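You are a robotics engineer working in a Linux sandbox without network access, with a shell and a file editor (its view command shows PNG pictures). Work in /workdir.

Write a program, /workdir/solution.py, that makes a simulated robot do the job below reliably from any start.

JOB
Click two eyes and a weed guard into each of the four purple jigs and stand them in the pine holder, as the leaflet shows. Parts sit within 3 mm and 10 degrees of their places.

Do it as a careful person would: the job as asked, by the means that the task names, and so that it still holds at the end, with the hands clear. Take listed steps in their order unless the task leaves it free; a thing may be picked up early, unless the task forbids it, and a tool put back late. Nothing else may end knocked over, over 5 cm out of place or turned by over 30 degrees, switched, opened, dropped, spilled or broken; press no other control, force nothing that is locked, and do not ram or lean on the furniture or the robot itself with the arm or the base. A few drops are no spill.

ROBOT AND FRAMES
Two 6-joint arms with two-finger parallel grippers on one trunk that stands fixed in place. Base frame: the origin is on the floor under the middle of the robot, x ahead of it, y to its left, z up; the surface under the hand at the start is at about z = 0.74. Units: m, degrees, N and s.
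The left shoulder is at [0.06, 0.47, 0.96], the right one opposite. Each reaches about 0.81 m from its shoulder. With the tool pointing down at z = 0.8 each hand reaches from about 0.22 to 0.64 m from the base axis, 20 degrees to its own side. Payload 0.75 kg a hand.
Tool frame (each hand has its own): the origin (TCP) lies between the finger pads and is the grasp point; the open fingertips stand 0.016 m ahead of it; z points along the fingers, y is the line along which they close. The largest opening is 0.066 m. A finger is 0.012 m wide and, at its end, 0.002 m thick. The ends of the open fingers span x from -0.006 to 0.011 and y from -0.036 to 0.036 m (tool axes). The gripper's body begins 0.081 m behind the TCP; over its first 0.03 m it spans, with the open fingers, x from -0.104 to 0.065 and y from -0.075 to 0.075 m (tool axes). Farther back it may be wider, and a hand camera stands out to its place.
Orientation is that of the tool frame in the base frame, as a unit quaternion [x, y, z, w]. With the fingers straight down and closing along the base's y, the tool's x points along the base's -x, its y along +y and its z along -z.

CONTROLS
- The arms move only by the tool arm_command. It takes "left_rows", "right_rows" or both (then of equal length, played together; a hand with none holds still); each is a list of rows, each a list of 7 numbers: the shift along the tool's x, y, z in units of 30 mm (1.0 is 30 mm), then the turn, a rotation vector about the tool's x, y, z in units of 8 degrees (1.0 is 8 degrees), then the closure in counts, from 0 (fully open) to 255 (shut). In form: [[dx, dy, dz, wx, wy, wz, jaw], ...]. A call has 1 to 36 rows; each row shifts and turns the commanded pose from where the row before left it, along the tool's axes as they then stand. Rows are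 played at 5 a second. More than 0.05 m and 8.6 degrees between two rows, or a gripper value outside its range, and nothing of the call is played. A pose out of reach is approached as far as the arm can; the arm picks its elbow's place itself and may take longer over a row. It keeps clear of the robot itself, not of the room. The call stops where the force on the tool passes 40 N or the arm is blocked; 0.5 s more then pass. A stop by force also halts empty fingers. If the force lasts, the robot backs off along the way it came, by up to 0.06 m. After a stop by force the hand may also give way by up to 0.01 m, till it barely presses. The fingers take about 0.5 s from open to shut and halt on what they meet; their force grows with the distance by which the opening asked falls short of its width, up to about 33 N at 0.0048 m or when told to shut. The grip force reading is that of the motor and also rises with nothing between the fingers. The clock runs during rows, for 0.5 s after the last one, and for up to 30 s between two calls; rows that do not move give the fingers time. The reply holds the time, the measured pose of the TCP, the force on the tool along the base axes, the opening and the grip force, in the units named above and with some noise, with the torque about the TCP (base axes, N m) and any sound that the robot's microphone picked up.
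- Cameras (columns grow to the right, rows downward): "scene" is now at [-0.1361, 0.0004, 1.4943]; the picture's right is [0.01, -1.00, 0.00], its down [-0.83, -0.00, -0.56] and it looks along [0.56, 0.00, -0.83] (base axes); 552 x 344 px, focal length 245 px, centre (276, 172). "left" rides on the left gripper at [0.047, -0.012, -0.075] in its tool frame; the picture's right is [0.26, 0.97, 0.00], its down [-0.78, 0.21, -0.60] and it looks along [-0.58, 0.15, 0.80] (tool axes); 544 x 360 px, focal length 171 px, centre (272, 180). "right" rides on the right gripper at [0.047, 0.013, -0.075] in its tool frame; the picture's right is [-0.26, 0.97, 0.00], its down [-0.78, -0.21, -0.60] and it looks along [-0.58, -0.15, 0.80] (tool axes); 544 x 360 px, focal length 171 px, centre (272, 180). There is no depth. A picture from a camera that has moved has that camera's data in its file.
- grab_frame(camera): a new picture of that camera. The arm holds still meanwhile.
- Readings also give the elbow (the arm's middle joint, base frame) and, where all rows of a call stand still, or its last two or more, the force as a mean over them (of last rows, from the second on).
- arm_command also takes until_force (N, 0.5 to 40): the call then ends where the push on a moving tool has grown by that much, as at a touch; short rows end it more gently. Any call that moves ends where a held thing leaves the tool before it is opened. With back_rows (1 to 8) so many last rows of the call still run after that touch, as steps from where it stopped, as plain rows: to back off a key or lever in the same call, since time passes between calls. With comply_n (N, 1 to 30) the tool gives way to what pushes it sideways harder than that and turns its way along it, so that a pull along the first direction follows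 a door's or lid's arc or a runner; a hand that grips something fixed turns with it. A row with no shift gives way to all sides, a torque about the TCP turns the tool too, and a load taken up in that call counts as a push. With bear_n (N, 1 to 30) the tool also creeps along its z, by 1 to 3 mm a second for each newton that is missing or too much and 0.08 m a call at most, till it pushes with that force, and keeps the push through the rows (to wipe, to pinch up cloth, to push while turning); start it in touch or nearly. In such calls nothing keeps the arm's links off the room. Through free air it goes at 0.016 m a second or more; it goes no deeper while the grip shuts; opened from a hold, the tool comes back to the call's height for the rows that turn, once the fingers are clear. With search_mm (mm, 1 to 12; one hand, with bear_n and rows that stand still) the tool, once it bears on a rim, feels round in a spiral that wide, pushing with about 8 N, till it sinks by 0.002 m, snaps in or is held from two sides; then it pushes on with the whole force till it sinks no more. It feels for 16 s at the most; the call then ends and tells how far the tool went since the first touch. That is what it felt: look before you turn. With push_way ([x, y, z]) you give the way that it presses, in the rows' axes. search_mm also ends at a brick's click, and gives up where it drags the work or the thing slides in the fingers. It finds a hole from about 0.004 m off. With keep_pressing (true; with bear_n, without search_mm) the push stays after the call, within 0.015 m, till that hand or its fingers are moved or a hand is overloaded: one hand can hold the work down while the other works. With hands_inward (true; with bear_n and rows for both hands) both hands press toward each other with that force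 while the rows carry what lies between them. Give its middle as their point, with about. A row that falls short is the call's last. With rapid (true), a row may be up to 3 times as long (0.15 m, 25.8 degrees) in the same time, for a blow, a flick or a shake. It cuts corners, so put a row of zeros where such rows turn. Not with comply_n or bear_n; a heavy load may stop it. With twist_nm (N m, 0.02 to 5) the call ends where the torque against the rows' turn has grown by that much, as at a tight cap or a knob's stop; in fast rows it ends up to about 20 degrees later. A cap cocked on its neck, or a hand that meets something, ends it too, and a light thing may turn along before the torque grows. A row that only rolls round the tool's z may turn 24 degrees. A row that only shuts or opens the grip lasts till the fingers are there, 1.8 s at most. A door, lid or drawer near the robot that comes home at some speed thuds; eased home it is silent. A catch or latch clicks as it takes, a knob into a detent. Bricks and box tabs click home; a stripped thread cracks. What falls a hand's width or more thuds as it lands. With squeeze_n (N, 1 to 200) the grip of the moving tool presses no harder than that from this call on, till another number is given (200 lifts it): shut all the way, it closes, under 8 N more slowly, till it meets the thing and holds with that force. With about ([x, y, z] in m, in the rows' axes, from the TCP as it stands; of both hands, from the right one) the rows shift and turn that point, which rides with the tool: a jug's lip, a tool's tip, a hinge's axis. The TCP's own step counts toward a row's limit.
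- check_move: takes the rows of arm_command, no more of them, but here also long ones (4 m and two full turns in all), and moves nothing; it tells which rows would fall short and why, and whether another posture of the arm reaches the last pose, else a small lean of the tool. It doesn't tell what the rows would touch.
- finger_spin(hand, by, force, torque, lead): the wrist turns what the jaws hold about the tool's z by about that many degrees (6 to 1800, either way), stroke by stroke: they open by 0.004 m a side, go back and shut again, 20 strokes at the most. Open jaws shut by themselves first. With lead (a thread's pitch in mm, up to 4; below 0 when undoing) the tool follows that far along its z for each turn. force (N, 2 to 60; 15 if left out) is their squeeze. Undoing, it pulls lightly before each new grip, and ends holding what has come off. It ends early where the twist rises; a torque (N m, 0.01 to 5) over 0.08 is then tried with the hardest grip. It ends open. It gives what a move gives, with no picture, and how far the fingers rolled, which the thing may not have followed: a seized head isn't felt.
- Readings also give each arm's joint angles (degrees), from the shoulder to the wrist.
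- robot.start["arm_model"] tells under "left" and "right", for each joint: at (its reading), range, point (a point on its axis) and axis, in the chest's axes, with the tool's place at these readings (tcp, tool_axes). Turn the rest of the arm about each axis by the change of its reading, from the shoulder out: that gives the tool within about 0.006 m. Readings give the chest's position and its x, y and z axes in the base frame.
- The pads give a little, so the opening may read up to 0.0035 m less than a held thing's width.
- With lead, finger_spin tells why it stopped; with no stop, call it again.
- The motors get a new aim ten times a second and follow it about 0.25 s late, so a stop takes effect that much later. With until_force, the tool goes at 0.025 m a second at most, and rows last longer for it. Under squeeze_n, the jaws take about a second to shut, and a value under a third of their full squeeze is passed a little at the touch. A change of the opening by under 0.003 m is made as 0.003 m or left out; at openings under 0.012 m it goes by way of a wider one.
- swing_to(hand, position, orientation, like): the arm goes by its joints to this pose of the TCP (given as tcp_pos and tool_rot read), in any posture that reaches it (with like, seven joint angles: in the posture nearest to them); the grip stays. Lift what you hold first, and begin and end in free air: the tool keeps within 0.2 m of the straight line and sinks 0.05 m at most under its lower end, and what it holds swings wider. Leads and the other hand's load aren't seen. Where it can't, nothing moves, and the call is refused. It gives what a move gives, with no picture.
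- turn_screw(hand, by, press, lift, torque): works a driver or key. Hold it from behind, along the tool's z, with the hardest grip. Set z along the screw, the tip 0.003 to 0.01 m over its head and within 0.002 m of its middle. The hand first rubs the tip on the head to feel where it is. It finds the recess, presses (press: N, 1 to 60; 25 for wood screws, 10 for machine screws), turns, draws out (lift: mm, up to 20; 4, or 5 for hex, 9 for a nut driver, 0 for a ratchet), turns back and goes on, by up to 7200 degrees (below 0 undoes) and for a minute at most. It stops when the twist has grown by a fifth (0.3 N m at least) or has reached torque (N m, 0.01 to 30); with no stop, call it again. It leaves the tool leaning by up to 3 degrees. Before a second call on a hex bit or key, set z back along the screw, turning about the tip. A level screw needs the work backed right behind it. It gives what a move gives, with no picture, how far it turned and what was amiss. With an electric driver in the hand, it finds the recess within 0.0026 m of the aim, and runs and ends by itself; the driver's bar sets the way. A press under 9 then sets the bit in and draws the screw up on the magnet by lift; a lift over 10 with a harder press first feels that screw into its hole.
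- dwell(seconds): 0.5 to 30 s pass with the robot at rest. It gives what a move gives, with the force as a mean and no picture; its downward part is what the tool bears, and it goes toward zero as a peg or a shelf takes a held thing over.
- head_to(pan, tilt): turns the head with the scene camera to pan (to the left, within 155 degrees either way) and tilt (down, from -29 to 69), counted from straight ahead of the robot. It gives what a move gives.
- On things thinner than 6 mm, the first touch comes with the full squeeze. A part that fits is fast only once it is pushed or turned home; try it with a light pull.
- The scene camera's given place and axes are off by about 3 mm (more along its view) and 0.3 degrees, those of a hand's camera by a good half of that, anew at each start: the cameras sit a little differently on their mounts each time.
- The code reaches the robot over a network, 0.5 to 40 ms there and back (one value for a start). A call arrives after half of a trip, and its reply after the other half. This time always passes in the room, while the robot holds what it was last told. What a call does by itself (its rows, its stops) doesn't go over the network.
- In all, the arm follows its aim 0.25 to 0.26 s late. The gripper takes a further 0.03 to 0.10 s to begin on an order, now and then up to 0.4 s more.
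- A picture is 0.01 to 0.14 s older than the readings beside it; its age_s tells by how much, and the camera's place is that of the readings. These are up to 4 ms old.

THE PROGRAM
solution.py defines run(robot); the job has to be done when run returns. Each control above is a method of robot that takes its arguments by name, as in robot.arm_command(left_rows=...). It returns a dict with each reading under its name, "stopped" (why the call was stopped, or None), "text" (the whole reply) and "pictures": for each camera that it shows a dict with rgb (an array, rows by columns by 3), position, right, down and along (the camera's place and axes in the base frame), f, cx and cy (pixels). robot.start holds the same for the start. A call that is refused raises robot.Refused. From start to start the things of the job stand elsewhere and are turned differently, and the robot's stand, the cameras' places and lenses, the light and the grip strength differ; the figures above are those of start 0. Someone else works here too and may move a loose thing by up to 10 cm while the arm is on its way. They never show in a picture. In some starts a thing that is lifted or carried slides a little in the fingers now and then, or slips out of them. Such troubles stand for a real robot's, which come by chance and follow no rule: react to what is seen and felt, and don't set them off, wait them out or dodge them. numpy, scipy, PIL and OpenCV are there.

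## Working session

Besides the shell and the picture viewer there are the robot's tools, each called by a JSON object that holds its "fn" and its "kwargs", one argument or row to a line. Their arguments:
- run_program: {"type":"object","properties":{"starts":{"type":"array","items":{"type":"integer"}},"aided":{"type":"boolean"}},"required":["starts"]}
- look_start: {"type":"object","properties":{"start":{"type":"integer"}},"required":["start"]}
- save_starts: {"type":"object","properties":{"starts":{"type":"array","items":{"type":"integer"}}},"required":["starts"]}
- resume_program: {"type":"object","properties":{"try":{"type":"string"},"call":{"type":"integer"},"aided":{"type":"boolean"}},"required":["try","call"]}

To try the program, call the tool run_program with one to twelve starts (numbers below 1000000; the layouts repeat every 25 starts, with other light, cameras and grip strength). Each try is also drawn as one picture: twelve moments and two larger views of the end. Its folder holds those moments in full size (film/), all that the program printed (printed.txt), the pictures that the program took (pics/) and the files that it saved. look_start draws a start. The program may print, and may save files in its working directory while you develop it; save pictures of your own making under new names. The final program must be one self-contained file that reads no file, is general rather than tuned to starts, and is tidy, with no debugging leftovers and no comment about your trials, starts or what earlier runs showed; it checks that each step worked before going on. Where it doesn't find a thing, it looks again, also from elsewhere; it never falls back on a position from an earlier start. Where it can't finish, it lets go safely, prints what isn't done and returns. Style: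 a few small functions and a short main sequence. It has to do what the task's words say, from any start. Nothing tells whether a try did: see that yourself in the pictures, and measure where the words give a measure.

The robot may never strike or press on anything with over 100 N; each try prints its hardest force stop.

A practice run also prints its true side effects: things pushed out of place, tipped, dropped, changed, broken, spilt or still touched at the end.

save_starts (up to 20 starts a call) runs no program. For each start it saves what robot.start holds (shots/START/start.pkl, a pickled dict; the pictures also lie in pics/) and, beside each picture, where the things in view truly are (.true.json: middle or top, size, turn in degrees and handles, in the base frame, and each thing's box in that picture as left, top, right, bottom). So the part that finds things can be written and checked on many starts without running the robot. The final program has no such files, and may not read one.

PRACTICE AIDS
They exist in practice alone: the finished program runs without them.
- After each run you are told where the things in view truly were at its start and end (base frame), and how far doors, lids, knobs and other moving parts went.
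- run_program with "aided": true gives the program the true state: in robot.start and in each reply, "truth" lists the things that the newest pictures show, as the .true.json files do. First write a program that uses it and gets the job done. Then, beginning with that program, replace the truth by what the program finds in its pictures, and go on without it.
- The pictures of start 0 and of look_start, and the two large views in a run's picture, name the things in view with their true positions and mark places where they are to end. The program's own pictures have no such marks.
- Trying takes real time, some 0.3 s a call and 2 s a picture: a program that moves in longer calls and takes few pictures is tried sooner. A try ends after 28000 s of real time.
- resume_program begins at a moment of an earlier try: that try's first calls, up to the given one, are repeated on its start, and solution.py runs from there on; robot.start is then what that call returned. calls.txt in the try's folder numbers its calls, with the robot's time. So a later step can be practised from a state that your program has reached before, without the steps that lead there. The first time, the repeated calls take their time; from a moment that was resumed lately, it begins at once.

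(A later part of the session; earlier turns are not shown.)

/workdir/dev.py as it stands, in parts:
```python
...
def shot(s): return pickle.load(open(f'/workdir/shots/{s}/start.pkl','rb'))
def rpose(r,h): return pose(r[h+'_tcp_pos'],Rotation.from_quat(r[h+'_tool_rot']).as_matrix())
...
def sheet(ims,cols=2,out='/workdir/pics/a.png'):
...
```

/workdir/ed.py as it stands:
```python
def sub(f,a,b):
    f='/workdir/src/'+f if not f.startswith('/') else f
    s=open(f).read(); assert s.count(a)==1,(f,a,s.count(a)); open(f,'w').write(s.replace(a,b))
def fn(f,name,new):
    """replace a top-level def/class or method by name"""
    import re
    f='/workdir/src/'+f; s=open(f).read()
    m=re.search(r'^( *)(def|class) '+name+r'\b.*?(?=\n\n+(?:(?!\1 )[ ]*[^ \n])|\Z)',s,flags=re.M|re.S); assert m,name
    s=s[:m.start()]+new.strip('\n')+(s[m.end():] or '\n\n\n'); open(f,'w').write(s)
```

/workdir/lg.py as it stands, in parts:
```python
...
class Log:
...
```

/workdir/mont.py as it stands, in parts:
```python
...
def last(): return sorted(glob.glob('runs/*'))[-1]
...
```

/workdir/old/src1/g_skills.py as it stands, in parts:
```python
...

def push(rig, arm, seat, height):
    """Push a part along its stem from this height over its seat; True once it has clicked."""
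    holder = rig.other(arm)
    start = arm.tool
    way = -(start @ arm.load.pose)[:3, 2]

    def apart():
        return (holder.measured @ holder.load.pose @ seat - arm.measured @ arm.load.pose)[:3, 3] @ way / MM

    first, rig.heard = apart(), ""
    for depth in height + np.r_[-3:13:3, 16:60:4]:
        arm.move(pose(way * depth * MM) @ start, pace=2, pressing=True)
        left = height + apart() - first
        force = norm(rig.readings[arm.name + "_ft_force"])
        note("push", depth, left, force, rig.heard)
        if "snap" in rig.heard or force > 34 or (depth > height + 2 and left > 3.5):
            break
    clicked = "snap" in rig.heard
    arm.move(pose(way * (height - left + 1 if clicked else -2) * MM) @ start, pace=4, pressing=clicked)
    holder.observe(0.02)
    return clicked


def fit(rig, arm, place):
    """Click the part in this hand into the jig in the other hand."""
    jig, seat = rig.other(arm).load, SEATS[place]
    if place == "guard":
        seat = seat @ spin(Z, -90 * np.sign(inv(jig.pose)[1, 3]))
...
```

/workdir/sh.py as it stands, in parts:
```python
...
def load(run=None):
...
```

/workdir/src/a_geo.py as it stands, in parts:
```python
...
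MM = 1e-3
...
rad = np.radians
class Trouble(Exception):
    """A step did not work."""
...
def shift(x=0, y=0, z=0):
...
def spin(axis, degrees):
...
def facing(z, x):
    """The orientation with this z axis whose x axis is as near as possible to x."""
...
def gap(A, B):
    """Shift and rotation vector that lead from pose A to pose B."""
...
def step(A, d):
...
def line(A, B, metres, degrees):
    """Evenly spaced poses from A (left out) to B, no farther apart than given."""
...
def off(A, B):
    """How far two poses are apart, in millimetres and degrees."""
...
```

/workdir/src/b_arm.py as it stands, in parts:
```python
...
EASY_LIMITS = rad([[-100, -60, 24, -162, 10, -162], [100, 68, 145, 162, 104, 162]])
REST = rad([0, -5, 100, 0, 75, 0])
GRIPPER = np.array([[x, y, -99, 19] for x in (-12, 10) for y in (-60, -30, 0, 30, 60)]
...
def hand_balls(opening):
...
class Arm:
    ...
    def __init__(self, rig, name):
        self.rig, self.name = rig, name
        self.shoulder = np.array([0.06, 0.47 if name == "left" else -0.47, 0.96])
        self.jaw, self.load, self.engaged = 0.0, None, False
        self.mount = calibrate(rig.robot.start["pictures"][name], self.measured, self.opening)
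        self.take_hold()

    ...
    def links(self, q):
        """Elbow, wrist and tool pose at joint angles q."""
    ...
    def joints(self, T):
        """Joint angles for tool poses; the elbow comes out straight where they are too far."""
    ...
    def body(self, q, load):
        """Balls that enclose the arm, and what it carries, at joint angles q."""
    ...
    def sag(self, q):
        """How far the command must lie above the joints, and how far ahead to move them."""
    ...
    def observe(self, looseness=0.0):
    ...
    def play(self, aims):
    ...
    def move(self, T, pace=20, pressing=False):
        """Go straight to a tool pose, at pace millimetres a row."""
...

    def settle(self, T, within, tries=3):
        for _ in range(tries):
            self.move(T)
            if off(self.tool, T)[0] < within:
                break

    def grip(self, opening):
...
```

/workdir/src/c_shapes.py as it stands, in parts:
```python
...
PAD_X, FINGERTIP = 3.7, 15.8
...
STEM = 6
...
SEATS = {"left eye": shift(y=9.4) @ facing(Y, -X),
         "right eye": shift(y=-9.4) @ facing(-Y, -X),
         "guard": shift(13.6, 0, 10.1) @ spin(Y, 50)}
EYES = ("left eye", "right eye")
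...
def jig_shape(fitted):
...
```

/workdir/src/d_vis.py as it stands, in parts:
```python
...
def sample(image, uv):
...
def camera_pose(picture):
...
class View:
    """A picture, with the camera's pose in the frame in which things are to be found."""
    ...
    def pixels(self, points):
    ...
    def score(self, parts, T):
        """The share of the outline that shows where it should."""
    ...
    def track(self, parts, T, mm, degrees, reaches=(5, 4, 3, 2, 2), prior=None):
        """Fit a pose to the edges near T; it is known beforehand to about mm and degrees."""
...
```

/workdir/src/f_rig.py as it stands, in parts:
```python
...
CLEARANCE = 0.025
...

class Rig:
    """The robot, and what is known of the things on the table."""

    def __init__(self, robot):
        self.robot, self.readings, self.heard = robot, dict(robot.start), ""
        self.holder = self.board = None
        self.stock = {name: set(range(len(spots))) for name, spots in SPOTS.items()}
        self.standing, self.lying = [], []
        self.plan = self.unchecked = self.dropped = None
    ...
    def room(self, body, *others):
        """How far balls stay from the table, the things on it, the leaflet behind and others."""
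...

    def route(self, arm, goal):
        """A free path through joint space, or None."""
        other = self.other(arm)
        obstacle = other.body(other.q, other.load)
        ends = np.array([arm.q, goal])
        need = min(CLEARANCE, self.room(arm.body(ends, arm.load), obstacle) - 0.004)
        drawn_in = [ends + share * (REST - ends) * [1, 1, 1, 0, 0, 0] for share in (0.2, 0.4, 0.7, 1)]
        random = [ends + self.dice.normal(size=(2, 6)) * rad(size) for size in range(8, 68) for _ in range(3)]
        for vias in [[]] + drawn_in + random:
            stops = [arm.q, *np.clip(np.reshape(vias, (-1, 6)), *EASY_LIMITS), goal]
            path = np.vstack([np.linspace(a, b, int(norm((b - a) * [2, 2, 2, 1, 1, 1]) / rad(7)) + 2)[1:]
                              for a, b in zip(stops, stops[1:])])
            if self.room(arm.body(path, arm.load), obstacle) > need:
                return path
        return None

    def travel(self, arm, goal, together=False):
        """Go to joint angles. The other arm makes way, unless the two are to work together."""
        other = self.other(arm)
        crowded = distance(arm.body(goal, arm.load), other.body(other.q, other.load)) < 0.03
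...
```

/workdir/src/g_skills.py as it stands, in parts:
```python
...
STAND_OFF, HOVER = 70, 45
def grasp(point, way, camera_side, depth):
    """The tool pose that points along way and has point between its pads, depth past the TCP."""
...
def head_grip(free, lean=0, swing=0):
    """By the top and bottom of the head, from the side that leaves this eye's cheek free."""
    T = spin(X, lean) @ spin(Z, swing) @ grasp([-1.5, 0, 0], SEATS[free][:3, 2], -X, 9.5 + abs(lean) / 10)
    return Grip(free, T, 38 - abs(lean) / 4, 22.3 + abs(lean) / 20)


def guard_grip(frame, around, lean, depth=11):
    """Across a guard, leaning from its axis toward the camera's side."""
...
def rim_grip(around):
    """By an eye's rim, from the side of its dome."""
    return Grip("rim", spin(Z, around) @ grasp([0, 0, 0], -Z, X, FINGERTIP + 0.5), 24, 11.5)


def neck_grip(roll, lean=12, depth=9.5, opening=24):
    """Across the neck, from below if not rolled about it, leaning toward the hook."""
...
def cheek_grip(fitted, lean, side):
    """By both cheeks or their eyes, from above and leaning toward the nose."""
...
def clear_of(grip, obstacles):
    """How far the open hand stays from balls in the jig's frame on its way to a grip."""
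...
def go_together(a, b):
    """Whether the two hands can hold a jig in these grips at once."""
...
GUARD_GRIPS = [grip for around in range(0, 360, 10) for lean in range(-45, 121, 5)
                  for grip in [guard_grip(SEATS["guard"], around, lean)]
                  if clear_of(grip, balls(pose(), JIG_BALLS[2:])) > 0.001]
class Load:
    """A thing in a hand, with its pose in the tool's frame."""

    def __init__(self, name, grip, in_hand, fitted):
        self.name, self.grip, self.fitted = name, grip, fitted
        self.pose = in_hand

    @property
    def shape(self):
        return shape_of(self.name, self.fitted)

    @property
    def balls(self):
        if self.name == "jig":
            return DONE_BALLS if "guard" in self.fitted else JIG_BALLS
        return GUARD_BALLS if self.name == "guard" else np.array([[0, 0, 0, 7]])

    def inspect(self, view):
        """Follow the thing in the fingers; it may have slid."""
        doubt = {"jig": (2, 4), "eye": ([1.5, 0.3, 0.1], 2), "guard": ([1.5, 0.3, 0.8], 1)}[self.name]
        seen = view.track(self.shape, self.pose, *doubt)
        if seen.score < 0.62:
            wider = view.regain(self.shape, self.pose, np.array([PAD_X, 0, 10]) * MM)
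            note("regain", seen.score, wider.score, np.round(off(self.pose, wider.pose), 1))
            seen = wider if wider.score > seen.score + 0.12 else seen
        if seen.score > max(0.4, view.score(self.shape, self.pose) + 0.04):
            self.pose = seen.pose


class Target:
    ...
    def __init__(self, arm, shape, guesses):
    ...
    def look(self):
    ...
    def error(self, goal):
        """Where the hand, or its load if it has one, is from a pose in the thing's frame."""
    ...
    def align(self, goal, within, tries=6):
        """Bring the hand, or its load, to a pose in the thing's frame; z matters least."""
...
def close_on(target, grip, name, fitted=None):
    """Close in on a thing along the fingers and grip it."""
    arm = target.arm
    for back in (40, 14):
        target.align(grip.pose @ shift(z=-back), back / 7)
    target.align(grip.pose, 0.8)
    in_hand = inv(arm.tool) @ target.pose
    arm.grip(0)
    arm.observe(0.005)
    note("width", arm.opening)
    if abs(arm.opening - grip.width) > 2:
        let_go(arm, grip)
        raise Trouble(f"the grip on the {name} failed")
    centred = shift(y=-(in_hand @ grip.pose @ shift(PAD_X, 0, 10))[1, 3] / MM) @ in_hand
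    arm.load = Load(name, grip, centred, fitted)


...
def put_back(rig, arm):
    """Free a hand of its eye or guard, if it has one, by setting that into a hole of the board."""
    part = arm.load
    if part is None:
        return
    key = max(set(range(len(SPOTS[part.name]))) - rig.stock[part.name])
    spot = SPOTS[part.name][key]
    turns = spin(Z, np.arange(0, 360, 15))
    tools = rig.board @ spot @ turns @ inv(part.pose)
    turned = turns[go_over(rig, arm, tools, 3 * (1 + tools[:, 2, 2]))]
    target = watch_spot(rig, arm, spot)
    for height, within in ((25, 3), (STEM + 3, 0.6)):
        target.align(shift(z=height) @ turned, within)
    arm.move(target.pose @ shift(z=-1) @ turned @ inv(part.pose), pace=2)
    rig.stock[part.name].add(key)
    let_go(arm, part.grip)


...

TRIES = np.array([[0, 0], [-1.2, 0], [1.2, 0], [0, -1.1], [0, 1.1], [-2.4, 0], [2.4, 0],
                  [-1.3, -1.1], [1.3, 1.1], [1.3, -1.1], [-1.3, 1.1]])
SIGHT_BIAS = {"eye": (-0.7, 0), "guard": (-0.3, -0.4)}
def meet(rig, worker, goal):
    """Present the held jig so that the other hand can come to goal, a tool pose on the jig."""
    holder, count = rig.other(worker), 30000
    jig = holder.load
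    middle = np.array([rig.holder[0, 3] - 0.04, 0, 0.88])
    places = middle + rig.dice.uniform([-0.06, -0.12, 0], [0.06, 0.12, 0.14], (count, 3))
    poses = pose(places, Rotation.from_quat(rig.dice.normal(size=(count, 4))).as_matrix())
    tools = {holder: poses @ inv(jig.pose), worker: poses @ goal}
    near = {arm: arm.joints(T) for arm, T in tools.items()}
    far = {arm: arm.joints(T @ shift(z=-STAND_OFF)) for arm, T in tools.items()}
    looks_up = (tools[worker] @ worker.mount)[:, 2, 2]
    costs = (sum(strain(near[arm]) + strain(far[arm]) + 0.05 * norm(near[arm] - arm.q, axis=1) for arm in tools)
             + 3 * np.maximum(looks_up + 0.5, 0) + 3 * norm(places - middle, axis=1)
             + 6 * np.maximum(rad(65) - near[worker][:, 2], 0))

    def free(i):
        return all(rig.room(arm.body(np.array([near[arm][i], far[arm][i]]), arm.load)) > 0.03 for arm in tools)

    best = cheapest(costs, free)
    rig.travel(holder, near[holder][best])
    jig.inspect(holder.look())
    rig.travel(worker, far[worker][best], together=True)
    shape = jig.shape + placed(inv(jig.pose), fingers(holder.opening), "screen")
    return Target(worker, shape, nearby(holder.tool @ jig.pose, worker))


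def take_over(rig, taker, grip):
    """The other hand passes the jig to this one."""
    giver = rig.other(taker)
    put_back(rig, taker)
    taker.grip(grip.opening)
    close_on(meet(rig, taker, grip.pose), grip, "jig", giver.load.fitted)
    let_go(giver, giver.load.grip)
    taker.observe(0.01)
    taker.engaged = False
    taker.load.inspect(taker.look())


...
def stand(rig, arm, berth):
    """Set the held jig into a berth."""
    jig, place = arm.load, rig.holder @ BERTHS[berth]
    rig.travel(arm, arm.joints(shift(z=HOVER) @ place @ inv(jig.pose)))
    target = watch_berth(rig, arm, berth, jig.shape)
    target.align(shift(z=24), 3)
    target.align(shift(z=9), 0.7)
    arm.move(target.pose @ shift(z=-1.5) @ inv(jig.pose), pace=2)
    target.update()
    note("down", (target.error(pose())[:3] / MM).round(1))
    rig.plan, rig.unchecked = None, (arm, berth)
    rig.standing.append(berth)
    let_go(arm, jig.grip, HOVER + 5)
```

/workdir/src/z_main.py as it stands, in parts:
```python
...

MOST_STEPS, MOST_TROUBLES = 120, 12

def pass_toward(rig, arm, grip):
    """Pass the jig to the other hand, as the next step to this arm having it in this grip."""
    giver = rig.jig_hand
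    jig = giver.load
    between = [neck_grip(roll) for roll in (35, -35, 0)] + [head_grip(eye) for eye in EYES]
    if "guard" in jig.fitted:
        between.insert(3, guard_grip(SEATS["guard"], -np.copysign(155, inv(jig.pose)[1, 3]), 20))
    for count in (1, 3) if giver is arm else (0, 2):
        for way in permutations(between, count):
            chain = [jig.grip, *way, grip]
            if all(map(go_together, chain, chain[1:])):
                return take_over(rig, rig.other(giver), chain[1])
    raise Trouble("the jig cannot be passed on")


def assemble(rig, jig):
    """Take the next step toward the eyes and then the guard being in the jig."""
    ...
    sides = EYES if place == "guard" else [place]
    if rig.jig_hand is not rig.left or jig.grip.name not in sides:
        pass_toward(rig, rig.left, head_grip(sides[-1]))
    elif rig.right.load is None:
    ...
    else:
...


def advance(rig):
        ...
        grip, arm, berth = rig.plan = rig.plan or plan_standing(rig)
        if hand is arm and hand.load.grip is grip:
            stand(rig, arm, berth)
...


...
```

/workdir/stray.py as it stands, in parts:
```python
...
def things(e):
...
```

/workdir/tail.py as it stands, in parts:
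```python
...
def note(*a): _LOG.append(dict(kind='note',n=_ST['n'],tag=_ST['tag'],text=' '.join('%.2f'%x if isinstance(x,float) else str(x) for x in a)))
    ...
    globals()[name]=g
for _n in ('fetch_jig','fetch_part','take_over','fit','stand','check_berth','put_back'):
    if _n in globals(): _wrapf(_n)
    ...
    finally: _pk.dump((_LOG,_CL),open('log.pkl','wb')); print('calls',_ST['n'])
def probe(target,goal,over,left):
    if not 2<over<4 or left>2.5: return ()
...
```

```bash
cd /workdir; python - <<'E'
from stray import *
l=Log('028_start72')
for n in (1698,1699,1700,1701):
    e=l.calls[n]; print(n,e['r'].get('time'),[(t['name'],t['centre'],t.get('tilt')) for t in things(e) if 'jig' in t['name'] or 'eye' in t['name']][:12])
print([ (e['n'],e['fn'],round(e['score'],2),fmt(e['T'])) for e in l.looks if 1600<e['n']<1700 and e['hand']=='left'][-4:])
for n in (1697,1699): print(n,fmt(rpose(l.calls[n]['r'],'left')),rpose(l.calls[n]['r'],'left')[:3,2])
E
grep -n "^1699" runs/028_start72/calls.txt | cut -c1-300; python - <<'E'
import cv2,numpy as np
a=[cv2.imread('/workdir/runs/028_start72/film/'+f) for f in ('07_2225s.png','11_2317s.png')]
print(a[0].shape); cv2.imwrite('/workdir/pics/a.png',np.hstack(a))
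E
```

```text
1698 None [('pine jig holder', [0.531, 0.029, 0.756], 0), ('musky jig', [0.633, 0.003, 0.779], 0), ('musky jig', [0.566, 0.024, 0.779], 0), ('musky jig', [0.434, 0.068, 0.779], 0), ('musky jig', [0.463, 0.011, 0.965], 87), ('stem eye', [0.443, 0.064, 0.769], 180), ('stem eye', [0.432, 0.032, 0.771], 90), ('stem eye', [0.454, 0.016, 1.0], 84), ('eye and guard board', [0.551, -0.257, 0.752], 0), ('jig board', [0.561, 0.281, 0.747], 0), ('jig leaflet', [0.839, 0.132, 0.873], 0)]
1699 2287.4 [('pine jig holder', [0.531, 0.029, 0.756], 0), ('musky jig', [0.633, 0.003, 0.779], 0), ('musky jig', [0.566, 0.024, 0.779], 0), ('musky jig', [0.433, 0.07, 0.779], 0), ('musky jig', [0.24, -0.123, 0.045], 23), ('stem eye', [0.443, 0.064, 0.769], 180), ('stem eye', [0.433, 0.035, 0.771], 90), ('stem eye', [0.242, -0.092, 0.028], 80), ('eye and guard board', [0.551, -0.257, 0.752], 0), ('jig board', [0.561, 0.281, 0.747], 0), ('jig leaflet', [0.839, 0.132, 0.873], 0)]
1700 2288.1 [('pine jig holder', [0.531, 0.029, 0.756], 0), ('musky jig', [0.633, 0.003, 0.779], 0), ('musky jig', [0.566, 0.024, 0.779], 0), ('musky jig', [0.433, 0.07, 0.779], 0), ('musky jig', [0.454, -0.062, 0.011], 139), ('stem eye', [0.443, 0.064, 0.769], 180), ('stem eye', [0.433, 0.035, 0.771], 90), ('stem eye', [0.437, -0.093, 0.019], 50), ('eye and guard board', [0.551, -0.257, 0.752], 0), ('jig board', [0.561, 0.281, 0.747], 0), ('jig leaflet', [0.839, 0.132, 0.873], 0)]
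1701 2288.9 [('pine jig holder', [0.531, 0.029, 0.756], 0), ('musky jig', [0.633, 0.003, 0.779], 0), ('musky jig', [0.566, 0.024, 0.779], 0), ('musky jig', [0.433, 0.07, 0.779], 0), ('musky jig', [0.454, -0.062, 0.011], 139), ('stem eye', [0.443, 0.064, 0.769], 180), ('stem eye', [0.433, 0.035, 0.771], 90), ('stem eye', [0.437, -0.093, 0.019], 50), ('eye and guard board', [0.551, -0.257, 0.752], 0), ('jig board', [0.561, 0.281, 0.747], 0), ('jig leaflet', [0.839, 0.132, 0.873], 0)]
[(1620, 'update', np.float64(0.82), '[1.8 1.  9.3] [   0.5  128.2 -126.1]'), (1622, 'update', np.float64(0.83), '[ 2.2  0.3 10.1] [   0.1 -126.7  127.7]'), (1627, 'inspect', np.float64(0.78), '[2.3 0.2 9.7] [   0.5 -126.9  127.5]'), (1653, 'inspect', np.float64(0.8), '[2.4 0.  9.7] [   0.1 -126.6  127.5]')]
1697 [ 458.3   21.3 1001.9] [ 74.7 -72.3  72.7] [ 0.1 -1.  -0.1]
1699 [433.1  54.7 913.9] [ 56.6 144.9 -77.7] [-0.2 -0.8 -0.6]
1699:1699 2287.4 s arm_command
(400, 640, 3)
```

View /workdir/pics/a.png

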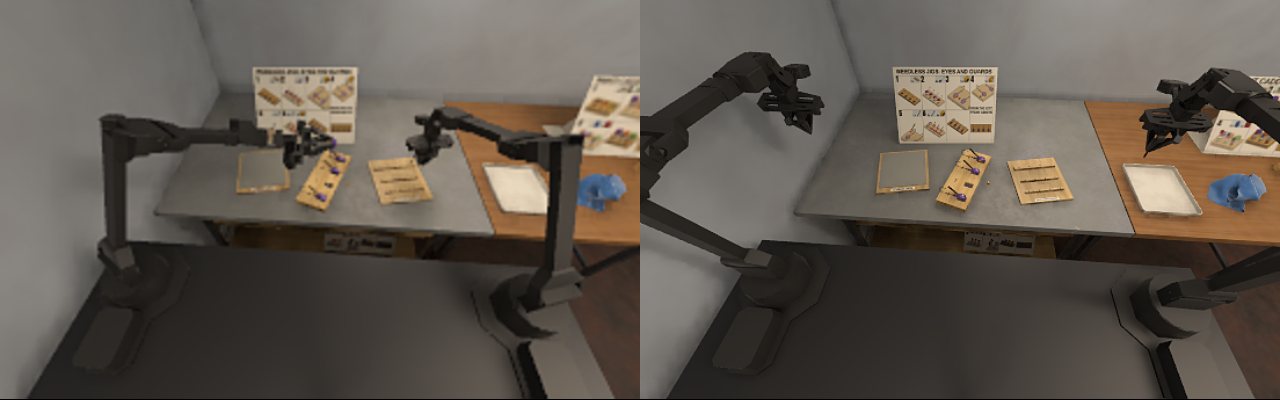

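```bash
cd /workdir; ls shots | tr '\n' ' '; python - <<'E'
from dev import *
ims=[]
G=np.stack(np.meshgrid(np.arange(950,250,-4),np.arange(700,-700,-4),indexing='ij'),-1)*MM
for s in range(25):
    st=shot(s); p=st['pictures']['scene']; v=View(p,camera_pose(p))
    im=sample(p['rgb'].astype(np.float32),v.pixels(np.insert(G,2,.74,-1))).clip(0,255).astype(np.uint8).copy()
    for x in (400,500,600,700): cv2.line(im,(0,(950-x)//4),(12,(950-x)//4),(255,0,0),1); cv2.line(im,(170,(950-x)//4),(180,(950-x)//4),(255,0,0),1)
    cv2.putText(im,str(s),(3,14),0,.5,(255,255,0),1); ims.append(im)
sheet(ims,5)
E
```

```text
0 1 10 11 12 13 14 15 16 17 18 19 2 20 21 22 23 24 3 4 5 6 7 8 9 
```

View /workdir/pics/a.png

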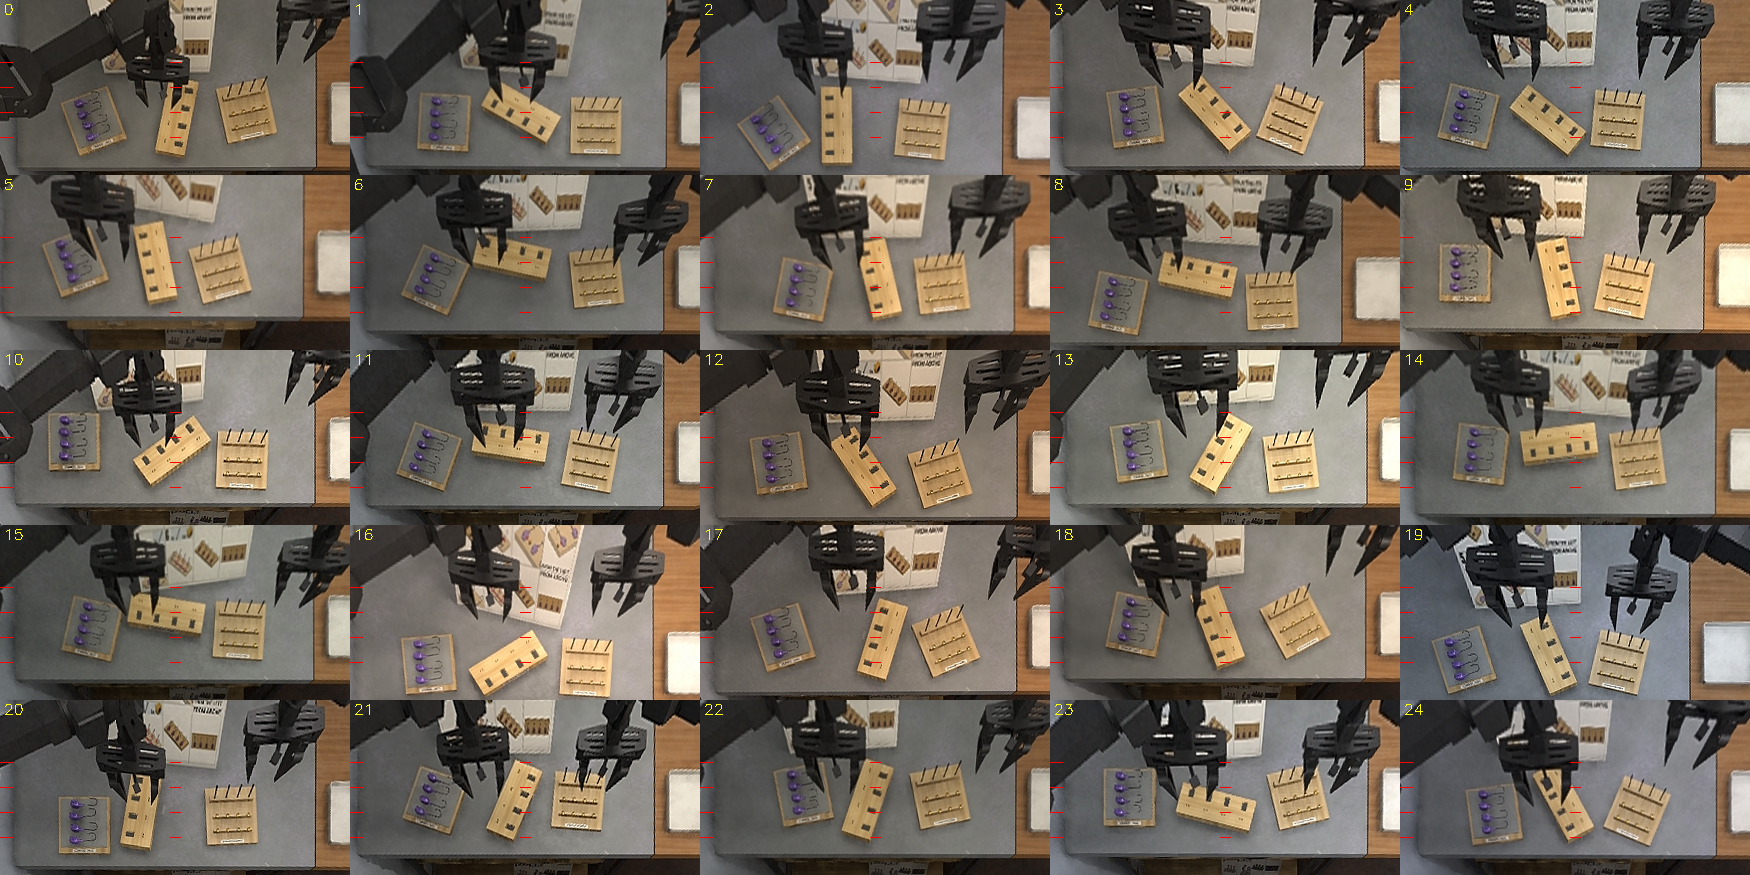

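```bash
cd /workdir; python - <<'E'
from stray import *
for r in sorted(os.path.basename(os.path.dirname(p)) for p in glob.glob('runs/02[678]*/log.pkl')):
    l=Log(r); last={}; out=[]; jigs0=None
    for n,e in l.calls.items():
        if n>2200: break
        T=things(e)
        for t in T:
            if t['name'] in('pine jig holder','eye and guard board','jig board','jig leaflet'):
                c=np.array(t['centre'])
                if t['name'] in last and norm(c-last[t['name']])>.004: out.append('%d %s %s %.0fmm'%(n,e['tag'][:10],t['name'],norm(c-last[t['name']])*1e3))
                last[t['name']]=c
        J=[np.array(t['centre']) for t in T if t['name']=='musky jig' and t['centre'][2]<.766]
        if jigs0 is None and len(J)==4: jigs0=J
        if jigs0:
            for c in J:
                if min(norm(c-j) for j in jigs0)>.006: out.append('%d %s jig %s'%(n,e['tag'][:10],c)); jigs0.append(c)
    print(r,len(last),'|'.join(out[:5]))
E
cat fake.py t4.py | head -90
```

```text
026_start2 4 
026_start21 4 
026_start4 4 
027_start25 4 
027_start26 4 
027_start28 4 
027_start29 4 
027_start32 4 
027_start35 4 
027_start38 4 
027_start46 4 
027_start47 4 
028_start47 4 1775 fit:right, jig [ 0.5 -0.1  0.8]|1776 fit:right, jig [ 0.5 -0.1  0.8]
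028_start53 4 
028_start55 4 
028_start56 4 
028_start57 4 
028_start58 4 
028_start60 4 264 fit:right, jig [ 0.5 -0.1  0.8]|664 fit:right, jig [ 0.5 -0.   0.8]
028_start63 4 
028_start65 4 
028_start66 4 
028_start71 4 
028_start72 4 1699 fit:right, jig [ 0.2 -0.1  0. ]|1700 fit:right, jig [ 0.5 -0.1  0. ]
# planner dry run without vision
from dev import *
from lay2 import LAY
class Robot:
    def __init__(s,k): s.start=shot(k)
    def swing_to(s,**k): return dict(text='',stopped=None)
    def arm_command(s,**k): s.rows=getattr(s,'rows',0)+len(list(k.values())[0]); return dict(text='',stopped=None)
    def grab_frame(s,camera): return dict(text='',pictures=s.start['pictures'])
Arm.observe=lambda s,l=0:None
rig=Rig(Robot(0)); L,R=rig.arms
print(fmt(gap(L.tool,L.measured)[None]*np.ones((4,1))) if 0 else off(L.tool,L.measured))
rig.survey(); print(rig.robot.rows,fmt(L.tool))
from fake import *
exec(open('src/z_main.py').read())
print(len(GUARD_GRIPS)); key={id(g):i for i,g in enumerate(GUARD_GRIPS)}
rig.stock['guard']=set()
for s,lay in enumerate(LAY):
    h=lay['holder']; rig.holder=pose([*h['centre'][:2],.764])@spin(Z,h['yaw']); rig.standing=[]; out=[]
    for _ in range(4):
        try: g,a,b=plan_standing(rig)
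        except Trouble as e: out.append(str(e)); break
        c=plan_berth(rig,a,b,())[0]; T=rig.holder@BERTHS[b]@g.pose; G=inv(SEATS['guard'])@g.pose
        q=np.degrees(a.joints(T))
        out.append('%d%s %.1f t%2.0f %s q%2.0f/%2.0f'%(b,a.name[0],c,np.degrees(np.arccos(-T[2,2])),'l%3.0f a%4.0f'%(np.degrees(np.arctan2(-G[2,0],-G[2,2])),np.degrees(np.arctan2(-G[0,1],G[1,1]))) if g.name=='guard' else 'CHEEK %+.1f'%g.pose[0,0],q[1],q[2])); rig.standing.append(b)
    print('%2d'%s,' | '.join(out))
```

```bash
cd /workdir; cp -r src old/src3; python - <<'E'
from ed import *
sub('b_arm.py','REST = rad([0, -5, 100, 0, 75, 0])','REST, TUCKED = rad([[0, 20, 85, 0, 70, 0], [0, -5, 100, 0, 75, 0]])')
sub('b_arm.py','''    @property
    def tool(self):''','''    @property
    def has_slid(self):
        """Whether the load is no longer safely where it was gripped."""
        mm, degrees = off(shift(PAD_X, 0, 10), self.load.pose @ self.load.grip.pose @ shift(PAD_X, 0, 10))
        return mm > 4.5 or degrees > 15 or abs(self.opening - self.load.width) > 0.6

    @property
    def tool(self):''')
sub('b_arm.py','''    def settle(self''','''    def relax(self):
        """Stop pressing, without pulling: aim at the pose to which the arm has given way."""
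        self.q = self.joints(self.measured)
        self.play([self.q + self.sag(self.q)[0] + self.lead.mean(0)] * 3)
        self.observe(0.02)

    def settle(self''')
fn('f_rig.py','route','''
    def route(self, arm, goal):
        """A free path through joint space, or None. A load had better stay low over the table."""
        other = self.other(arm)
        obstacle = other.body(other.q, other.load)
        ends = np.array([arm.q, goal])
        need = min(CLEARANCE, self.room(arm.body(ends, arm.load), obstacle) - 0.004)
        drawn_in = [ends + share * (TUCKED - ends) * [1, 1, 1, 0, 0, 0] for share in (0, 0.2, 0.4, 0.7, 1)]
        random = [ends + self.dice.normal(size=(2, 6)) * rad(size) for size in range(8, 68) for _ in range(3)]
        paths = [through([arm.q, *np.clip(vias, *EASY_LIMITS), goal]) for vias in drawn_in + random]
        paths[0] = through(ends)

        def risk(path):
            x, _, z = arm.links(path)[2][:, :3, 3].T
            return np.sum(1 + 60 * np.maximum(self.holder[0, 3] - 0.08 - x, 0) + 10 * np.maximum(z - 0.95, 0))

        return next((path for path in (sorted(paths, key=risk) if arm.load else paths)
                     if self.room(arm.body(path, arm.load), obstacle) > need), None)
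''')
sub('f_rig.py','''class Rig:''','''def through(stops):
    """A path in short steps through joint angles."""
    return np.vstack([np.linspace(a, b, int(norm((b - a) * [2, 2, 2, 1, 1, 1]) / rad(7)) + 2)[1:]
                      for a, b in zip(stops, stops[1:])])


class Rig:''')
sub('g_skills.py','grasp([-1.5, 0, 0], SEATS[free][:3, 2], -X, 9.5 + abs(lean) / 10)','grasp([0.3, 0, 0], SEATS[free][:3, 2], -X, 7.5 + abs(lean) / 10)')
sub('g_skills.py','FINGERTIP + 0.5), 24, 11.5)','FINGERTIP + 0.2), 24, 11.5)')
sub('g_skills.py','''    def __init__(self, name, grip, in_hand, fitted):
        self.name, self.grip, self.fitted = name, grip, fitted
        self.pose = in_hand
''','''    def __init__(self, name, grip, in_hand, width, fitted):
        self.name, self.grip, self.pose, self.width, self.fitted = name, grip, in_hand, width, fitted
''')
sub('g_skills.py','Load(name, grip, centred, fitted)','Load(name, grip, centred, arm.opening, fitted)')
sub('g_skills.py','let_go(arm, grip)\n        raise','let_go(arm, grip.opening)\n        raise')
fn('g_skills.py','let_go','''
def let_go(arm, opening, back=STAND_OFF):
    arm.load, arm.engaged = None, True
    arm.grip(opening)
    arm.observe(0.01)
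    arm.move(arm.tool @ shift(z=-20), pace=8)
    arm.move(arm.tool @ shift(z=20 - back))
    arm.engaged = False
''')
sub('g_skills.py','let_go(arm, part.grip)','let_go(arm, part.grip.opening)')
sub('g_skills.py','let_go(giver, giver.load.grip)','let_go(giver, giver.load.grip.opening)')
sub('g_skills.py','let_go(arm, jig.grip, HOVER + 5)','let_go(arm, jig.grip.opening, HOVER + 5)')
sub('g_skills.py','''TRIES = np.array([[0, 0], [-1.2, 0], [1.2, 0], [0, -1.1], [0, 1.1], [-2.4, 0], [2.4, 0],
                  [-1.3, -1.1], [1.3, 1.1], [1.3, -1.1], [-1.3, 1.1]])''','''TRIES = np.array([[0, 0], [-1.3, 0], [1.3, 0], [0, 1.2], [0, -1.2], [-2.6, 0], [2.6, 0],
                  [-1.5, -1.2], [1.5, 1.2], [1.5, -1.2], [-1.5, 1.2]])''')
sub('g_skills.py','''    middle = np.array([rig.holder[0, 3] - 0.04, 0, 0.88])
    places = middle + rig.dice.uniform([-0.06, -0.12, 0], [0.06, 0.12, 0.14], (count, 3))''','''    middle = np.array([rig.holder[0, 3], 0, 0.86])
    places = middle + rig.dice.uniform([-0.09, -0.12, 0], [0.04, 0.12, 0.14], (count, 3))''')
sub('g_skills.py','''0.05 * norm(near[arm] - arm.q, axis=1) for arm in tools)
             + 3 * np.maximum(looks_up + 0.5, 0) + 3 * norm(places - middle, axis=1)''','''0.1 * norm(near[arm] - arm.q, axis=1) for arm in tools)
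             + 3 * np.maximum(looks_up + 0.5, 0) + norm((places - middle) * [9, 3, 6], axis=1)''')
fn('g_skills.py','push','''
def push(rig, arm, seat, height):
    """Push a part along its stem from this height over its seat; True if it has clicked.

    The hand with the jig gives way and turns under the push, so the part is turned along with it.
    """
    holder, part = rig.other(arm), arm.load
    start, relative = arm.tool @ part.pose, inv(holder.measured) @ arm.measured
    way, twist = -start[:3, 2], np.zeros(3)

    def apart():
        return (holder.measured @ holder.load.pose @ seat - arm.measured @ part.pose)[:3, 3] @ way / MM

    first, rig.heard = apart(), ""
    for depth in height + np.r_[-3:13:3, 16:72:4]:
        arm.move(step(start, np.r_[way * depth * MM, twist]) @ inv(part.pose), pace=2, pressing=True)
        left, force = height + apart() - first, norm(rig.readings[arm.name + "_ft_force"])
        missed = depth > height + 2 and left > (3.2 if part.name == "guard" else 2.2)
        note("push", depth, left, force, rig.heard)
        if rig.has_clicked or missed or force > 35 or holder.has_slid:
            break
        twist += 0.8 * gap(arm.measured, holder.measured @ relative)[3:] * (depth > height + 2)
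    if not rig.has_clicked:
        arm.move(start @ shift(z=2) @ inv(part.pose), pace=4)
        holder.observe(0.02)
    return rig.has_clicked
''')
sub('f_rig.py','''    @property
    def jig_hand(self):''','''    @property
    def has_clicked(self):
        return self.heard.rfind("snap") > self.heard.rfind("pop")

    @property
    def jig_hand(self):''')
fn('g_skills.py','fit','''
def evidence(view, jig_pose, fitted, place):
    """How much better a view of a jig agrees with a part being in its place than with none."""
    return view.score(jig_shape({*fitted, place}), jig_pose) - view.score(jig_shape({*fitted} - {place}), jig_pose)


def leave_fitted(rig, arm, target, place, goal):
    """Let go of a part that has clicked in at goal, and see that it stays."""
    holder, part = rig.other(arm), arm.load
    for hand in (arm, holder):
        hand.relax()
    target.pose = arm.tool @ part.pose @ inv(goal)
    let_go(arm, part.width + 6, 45)
    holder.observe(0.01)
    view, jig = arm.look(), holder.load
    seen = view.track(jig_shape({*jig.fitted, place}), inv(arm.tool) @ target.pose, 5, 5, (10, 8, 6, 4, 3, 2, 2))
    note("fitted", seen.score, evidence(view, seen.pose, jig.fitted, place), rig.heard)
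    if not rig.has_clicked:
        raise Trouble(f"the {place} has come out again")
    jig.fitted.add(place)


def fit(rig, arm, place):
    """Click the part in this hand into the jig in the other hand; feel around if it misses."""
    holder, seat = rig.other(arm), SEATS[place]
    if place == "guard":
        seat = seat @ spin(Z, -155 * np.sign(inv(holder.load.pose)[1, 3]))
    across = inv(facing(Z, (inv(arm.load.pose) @ arm.mount)[:3, 3]))
    target = meet(rig, arm, seat @ across @ inv(arm.load.pose))
    for height in (40, 20):
        target.align(seat @ shift(z=height) @ across, height / 10)
    for x, y in TRIES + SIGHT_BIAS[arm.load.name]:
        if holder.has_slid:
            raise Trouble("the jig has slid in the fingers")
        target.align(seat @ shift(x, y, STEM + 3) @ across, 0.7)
        if push(rig, arm, seat, target.error(seat @ across)[2] / MM):
            return leave_fitted(rig, arm, target, place, seat @ across)
    raise Trouble(f"the {place} does not click in")
''')
sub('z_main.py','MOST_STEPS, MOST_TROUBLES = 120, 12','MOST_STEPS, MOST_TROUBLES = 160, 20')
sub('z_main.py','chain = [jig.grip, *way, grip]','chain = [jig.grip._replace(pose=inv(jig.pose)), *way, grip]')
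sub('z_main.py','jig.grip.name not in sides:','jig.grip.name not in sides or rig.left.has_slid:')
sub('z_main.py','if hand is arm and hand.load.grip is grip:','if hand is arm and hand.load.grip is grip and not hand.has_slid:')
s=open('tail.py').read(); s=s[:s.index('def probe')].replace(",'put_back'","") ; open('tail.py','w').write(s)
E
cat > /tmp/g.py <<'E'
import sys; sys.path.insert(0,'/workdir')
from dev import *
def tog(a,b): return min(clear_of(one, balls(other.pose, hand_balls(other.width))) for one, other in ((a, b), (b, a)))*1e3
H=[head_grip(e) for e in EYES]
for roll in (35,-35,0,60,-60): print(roll,[round(tog(neck_grip(roll),h),1) for h in H])
for s in (155,-155): print(s,[round(tog(guard_grip(SEATS['guard'],s,20),h),1) for h in H])
print([sum(go_together(g,h) for g in GUARD_GRIPS) for h in H],len(GUARD_GRIPS))
for lean in (-20,0,20,40): print(lean,[round(tog(cheek_grip(set(),lean,s),neck_grip(r)),1) for s in (1,-1) for r in (35,0)])
E
python /tmp/g.py
```

```text
35 [np.float64(8.3), np.float64(-10.5)]
-35 [np.float64(-10.5), np.float64(8.3)]
0 [np.float64(1.4), np.float64(1.4)]
60 [np.float64(8.8), np.float64(-33.8)]
-60 [np.float64(-33.8), np.float64(8.8)]
155 [np.float64(9.3), np.float64(13.3)]
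-155 [np.float64(13.3), np.float64(9.3)]
[373, 373] 598
-20 [np.float64(8.4), np.float64(13.2), np.float64(5.1), np.float64(10.1)]
0 [np.float64(14.4), np.float64(16.6), np.float64(11.4), np.float64(15.3)]
20 [np.float64(16.8), np.float64(17.2), np.float64(15.5), np.float64(16.0)]
40 [np.float64(17.4), np.float64(17.6), np.float64(16.2), np.float64(16.7)]
```

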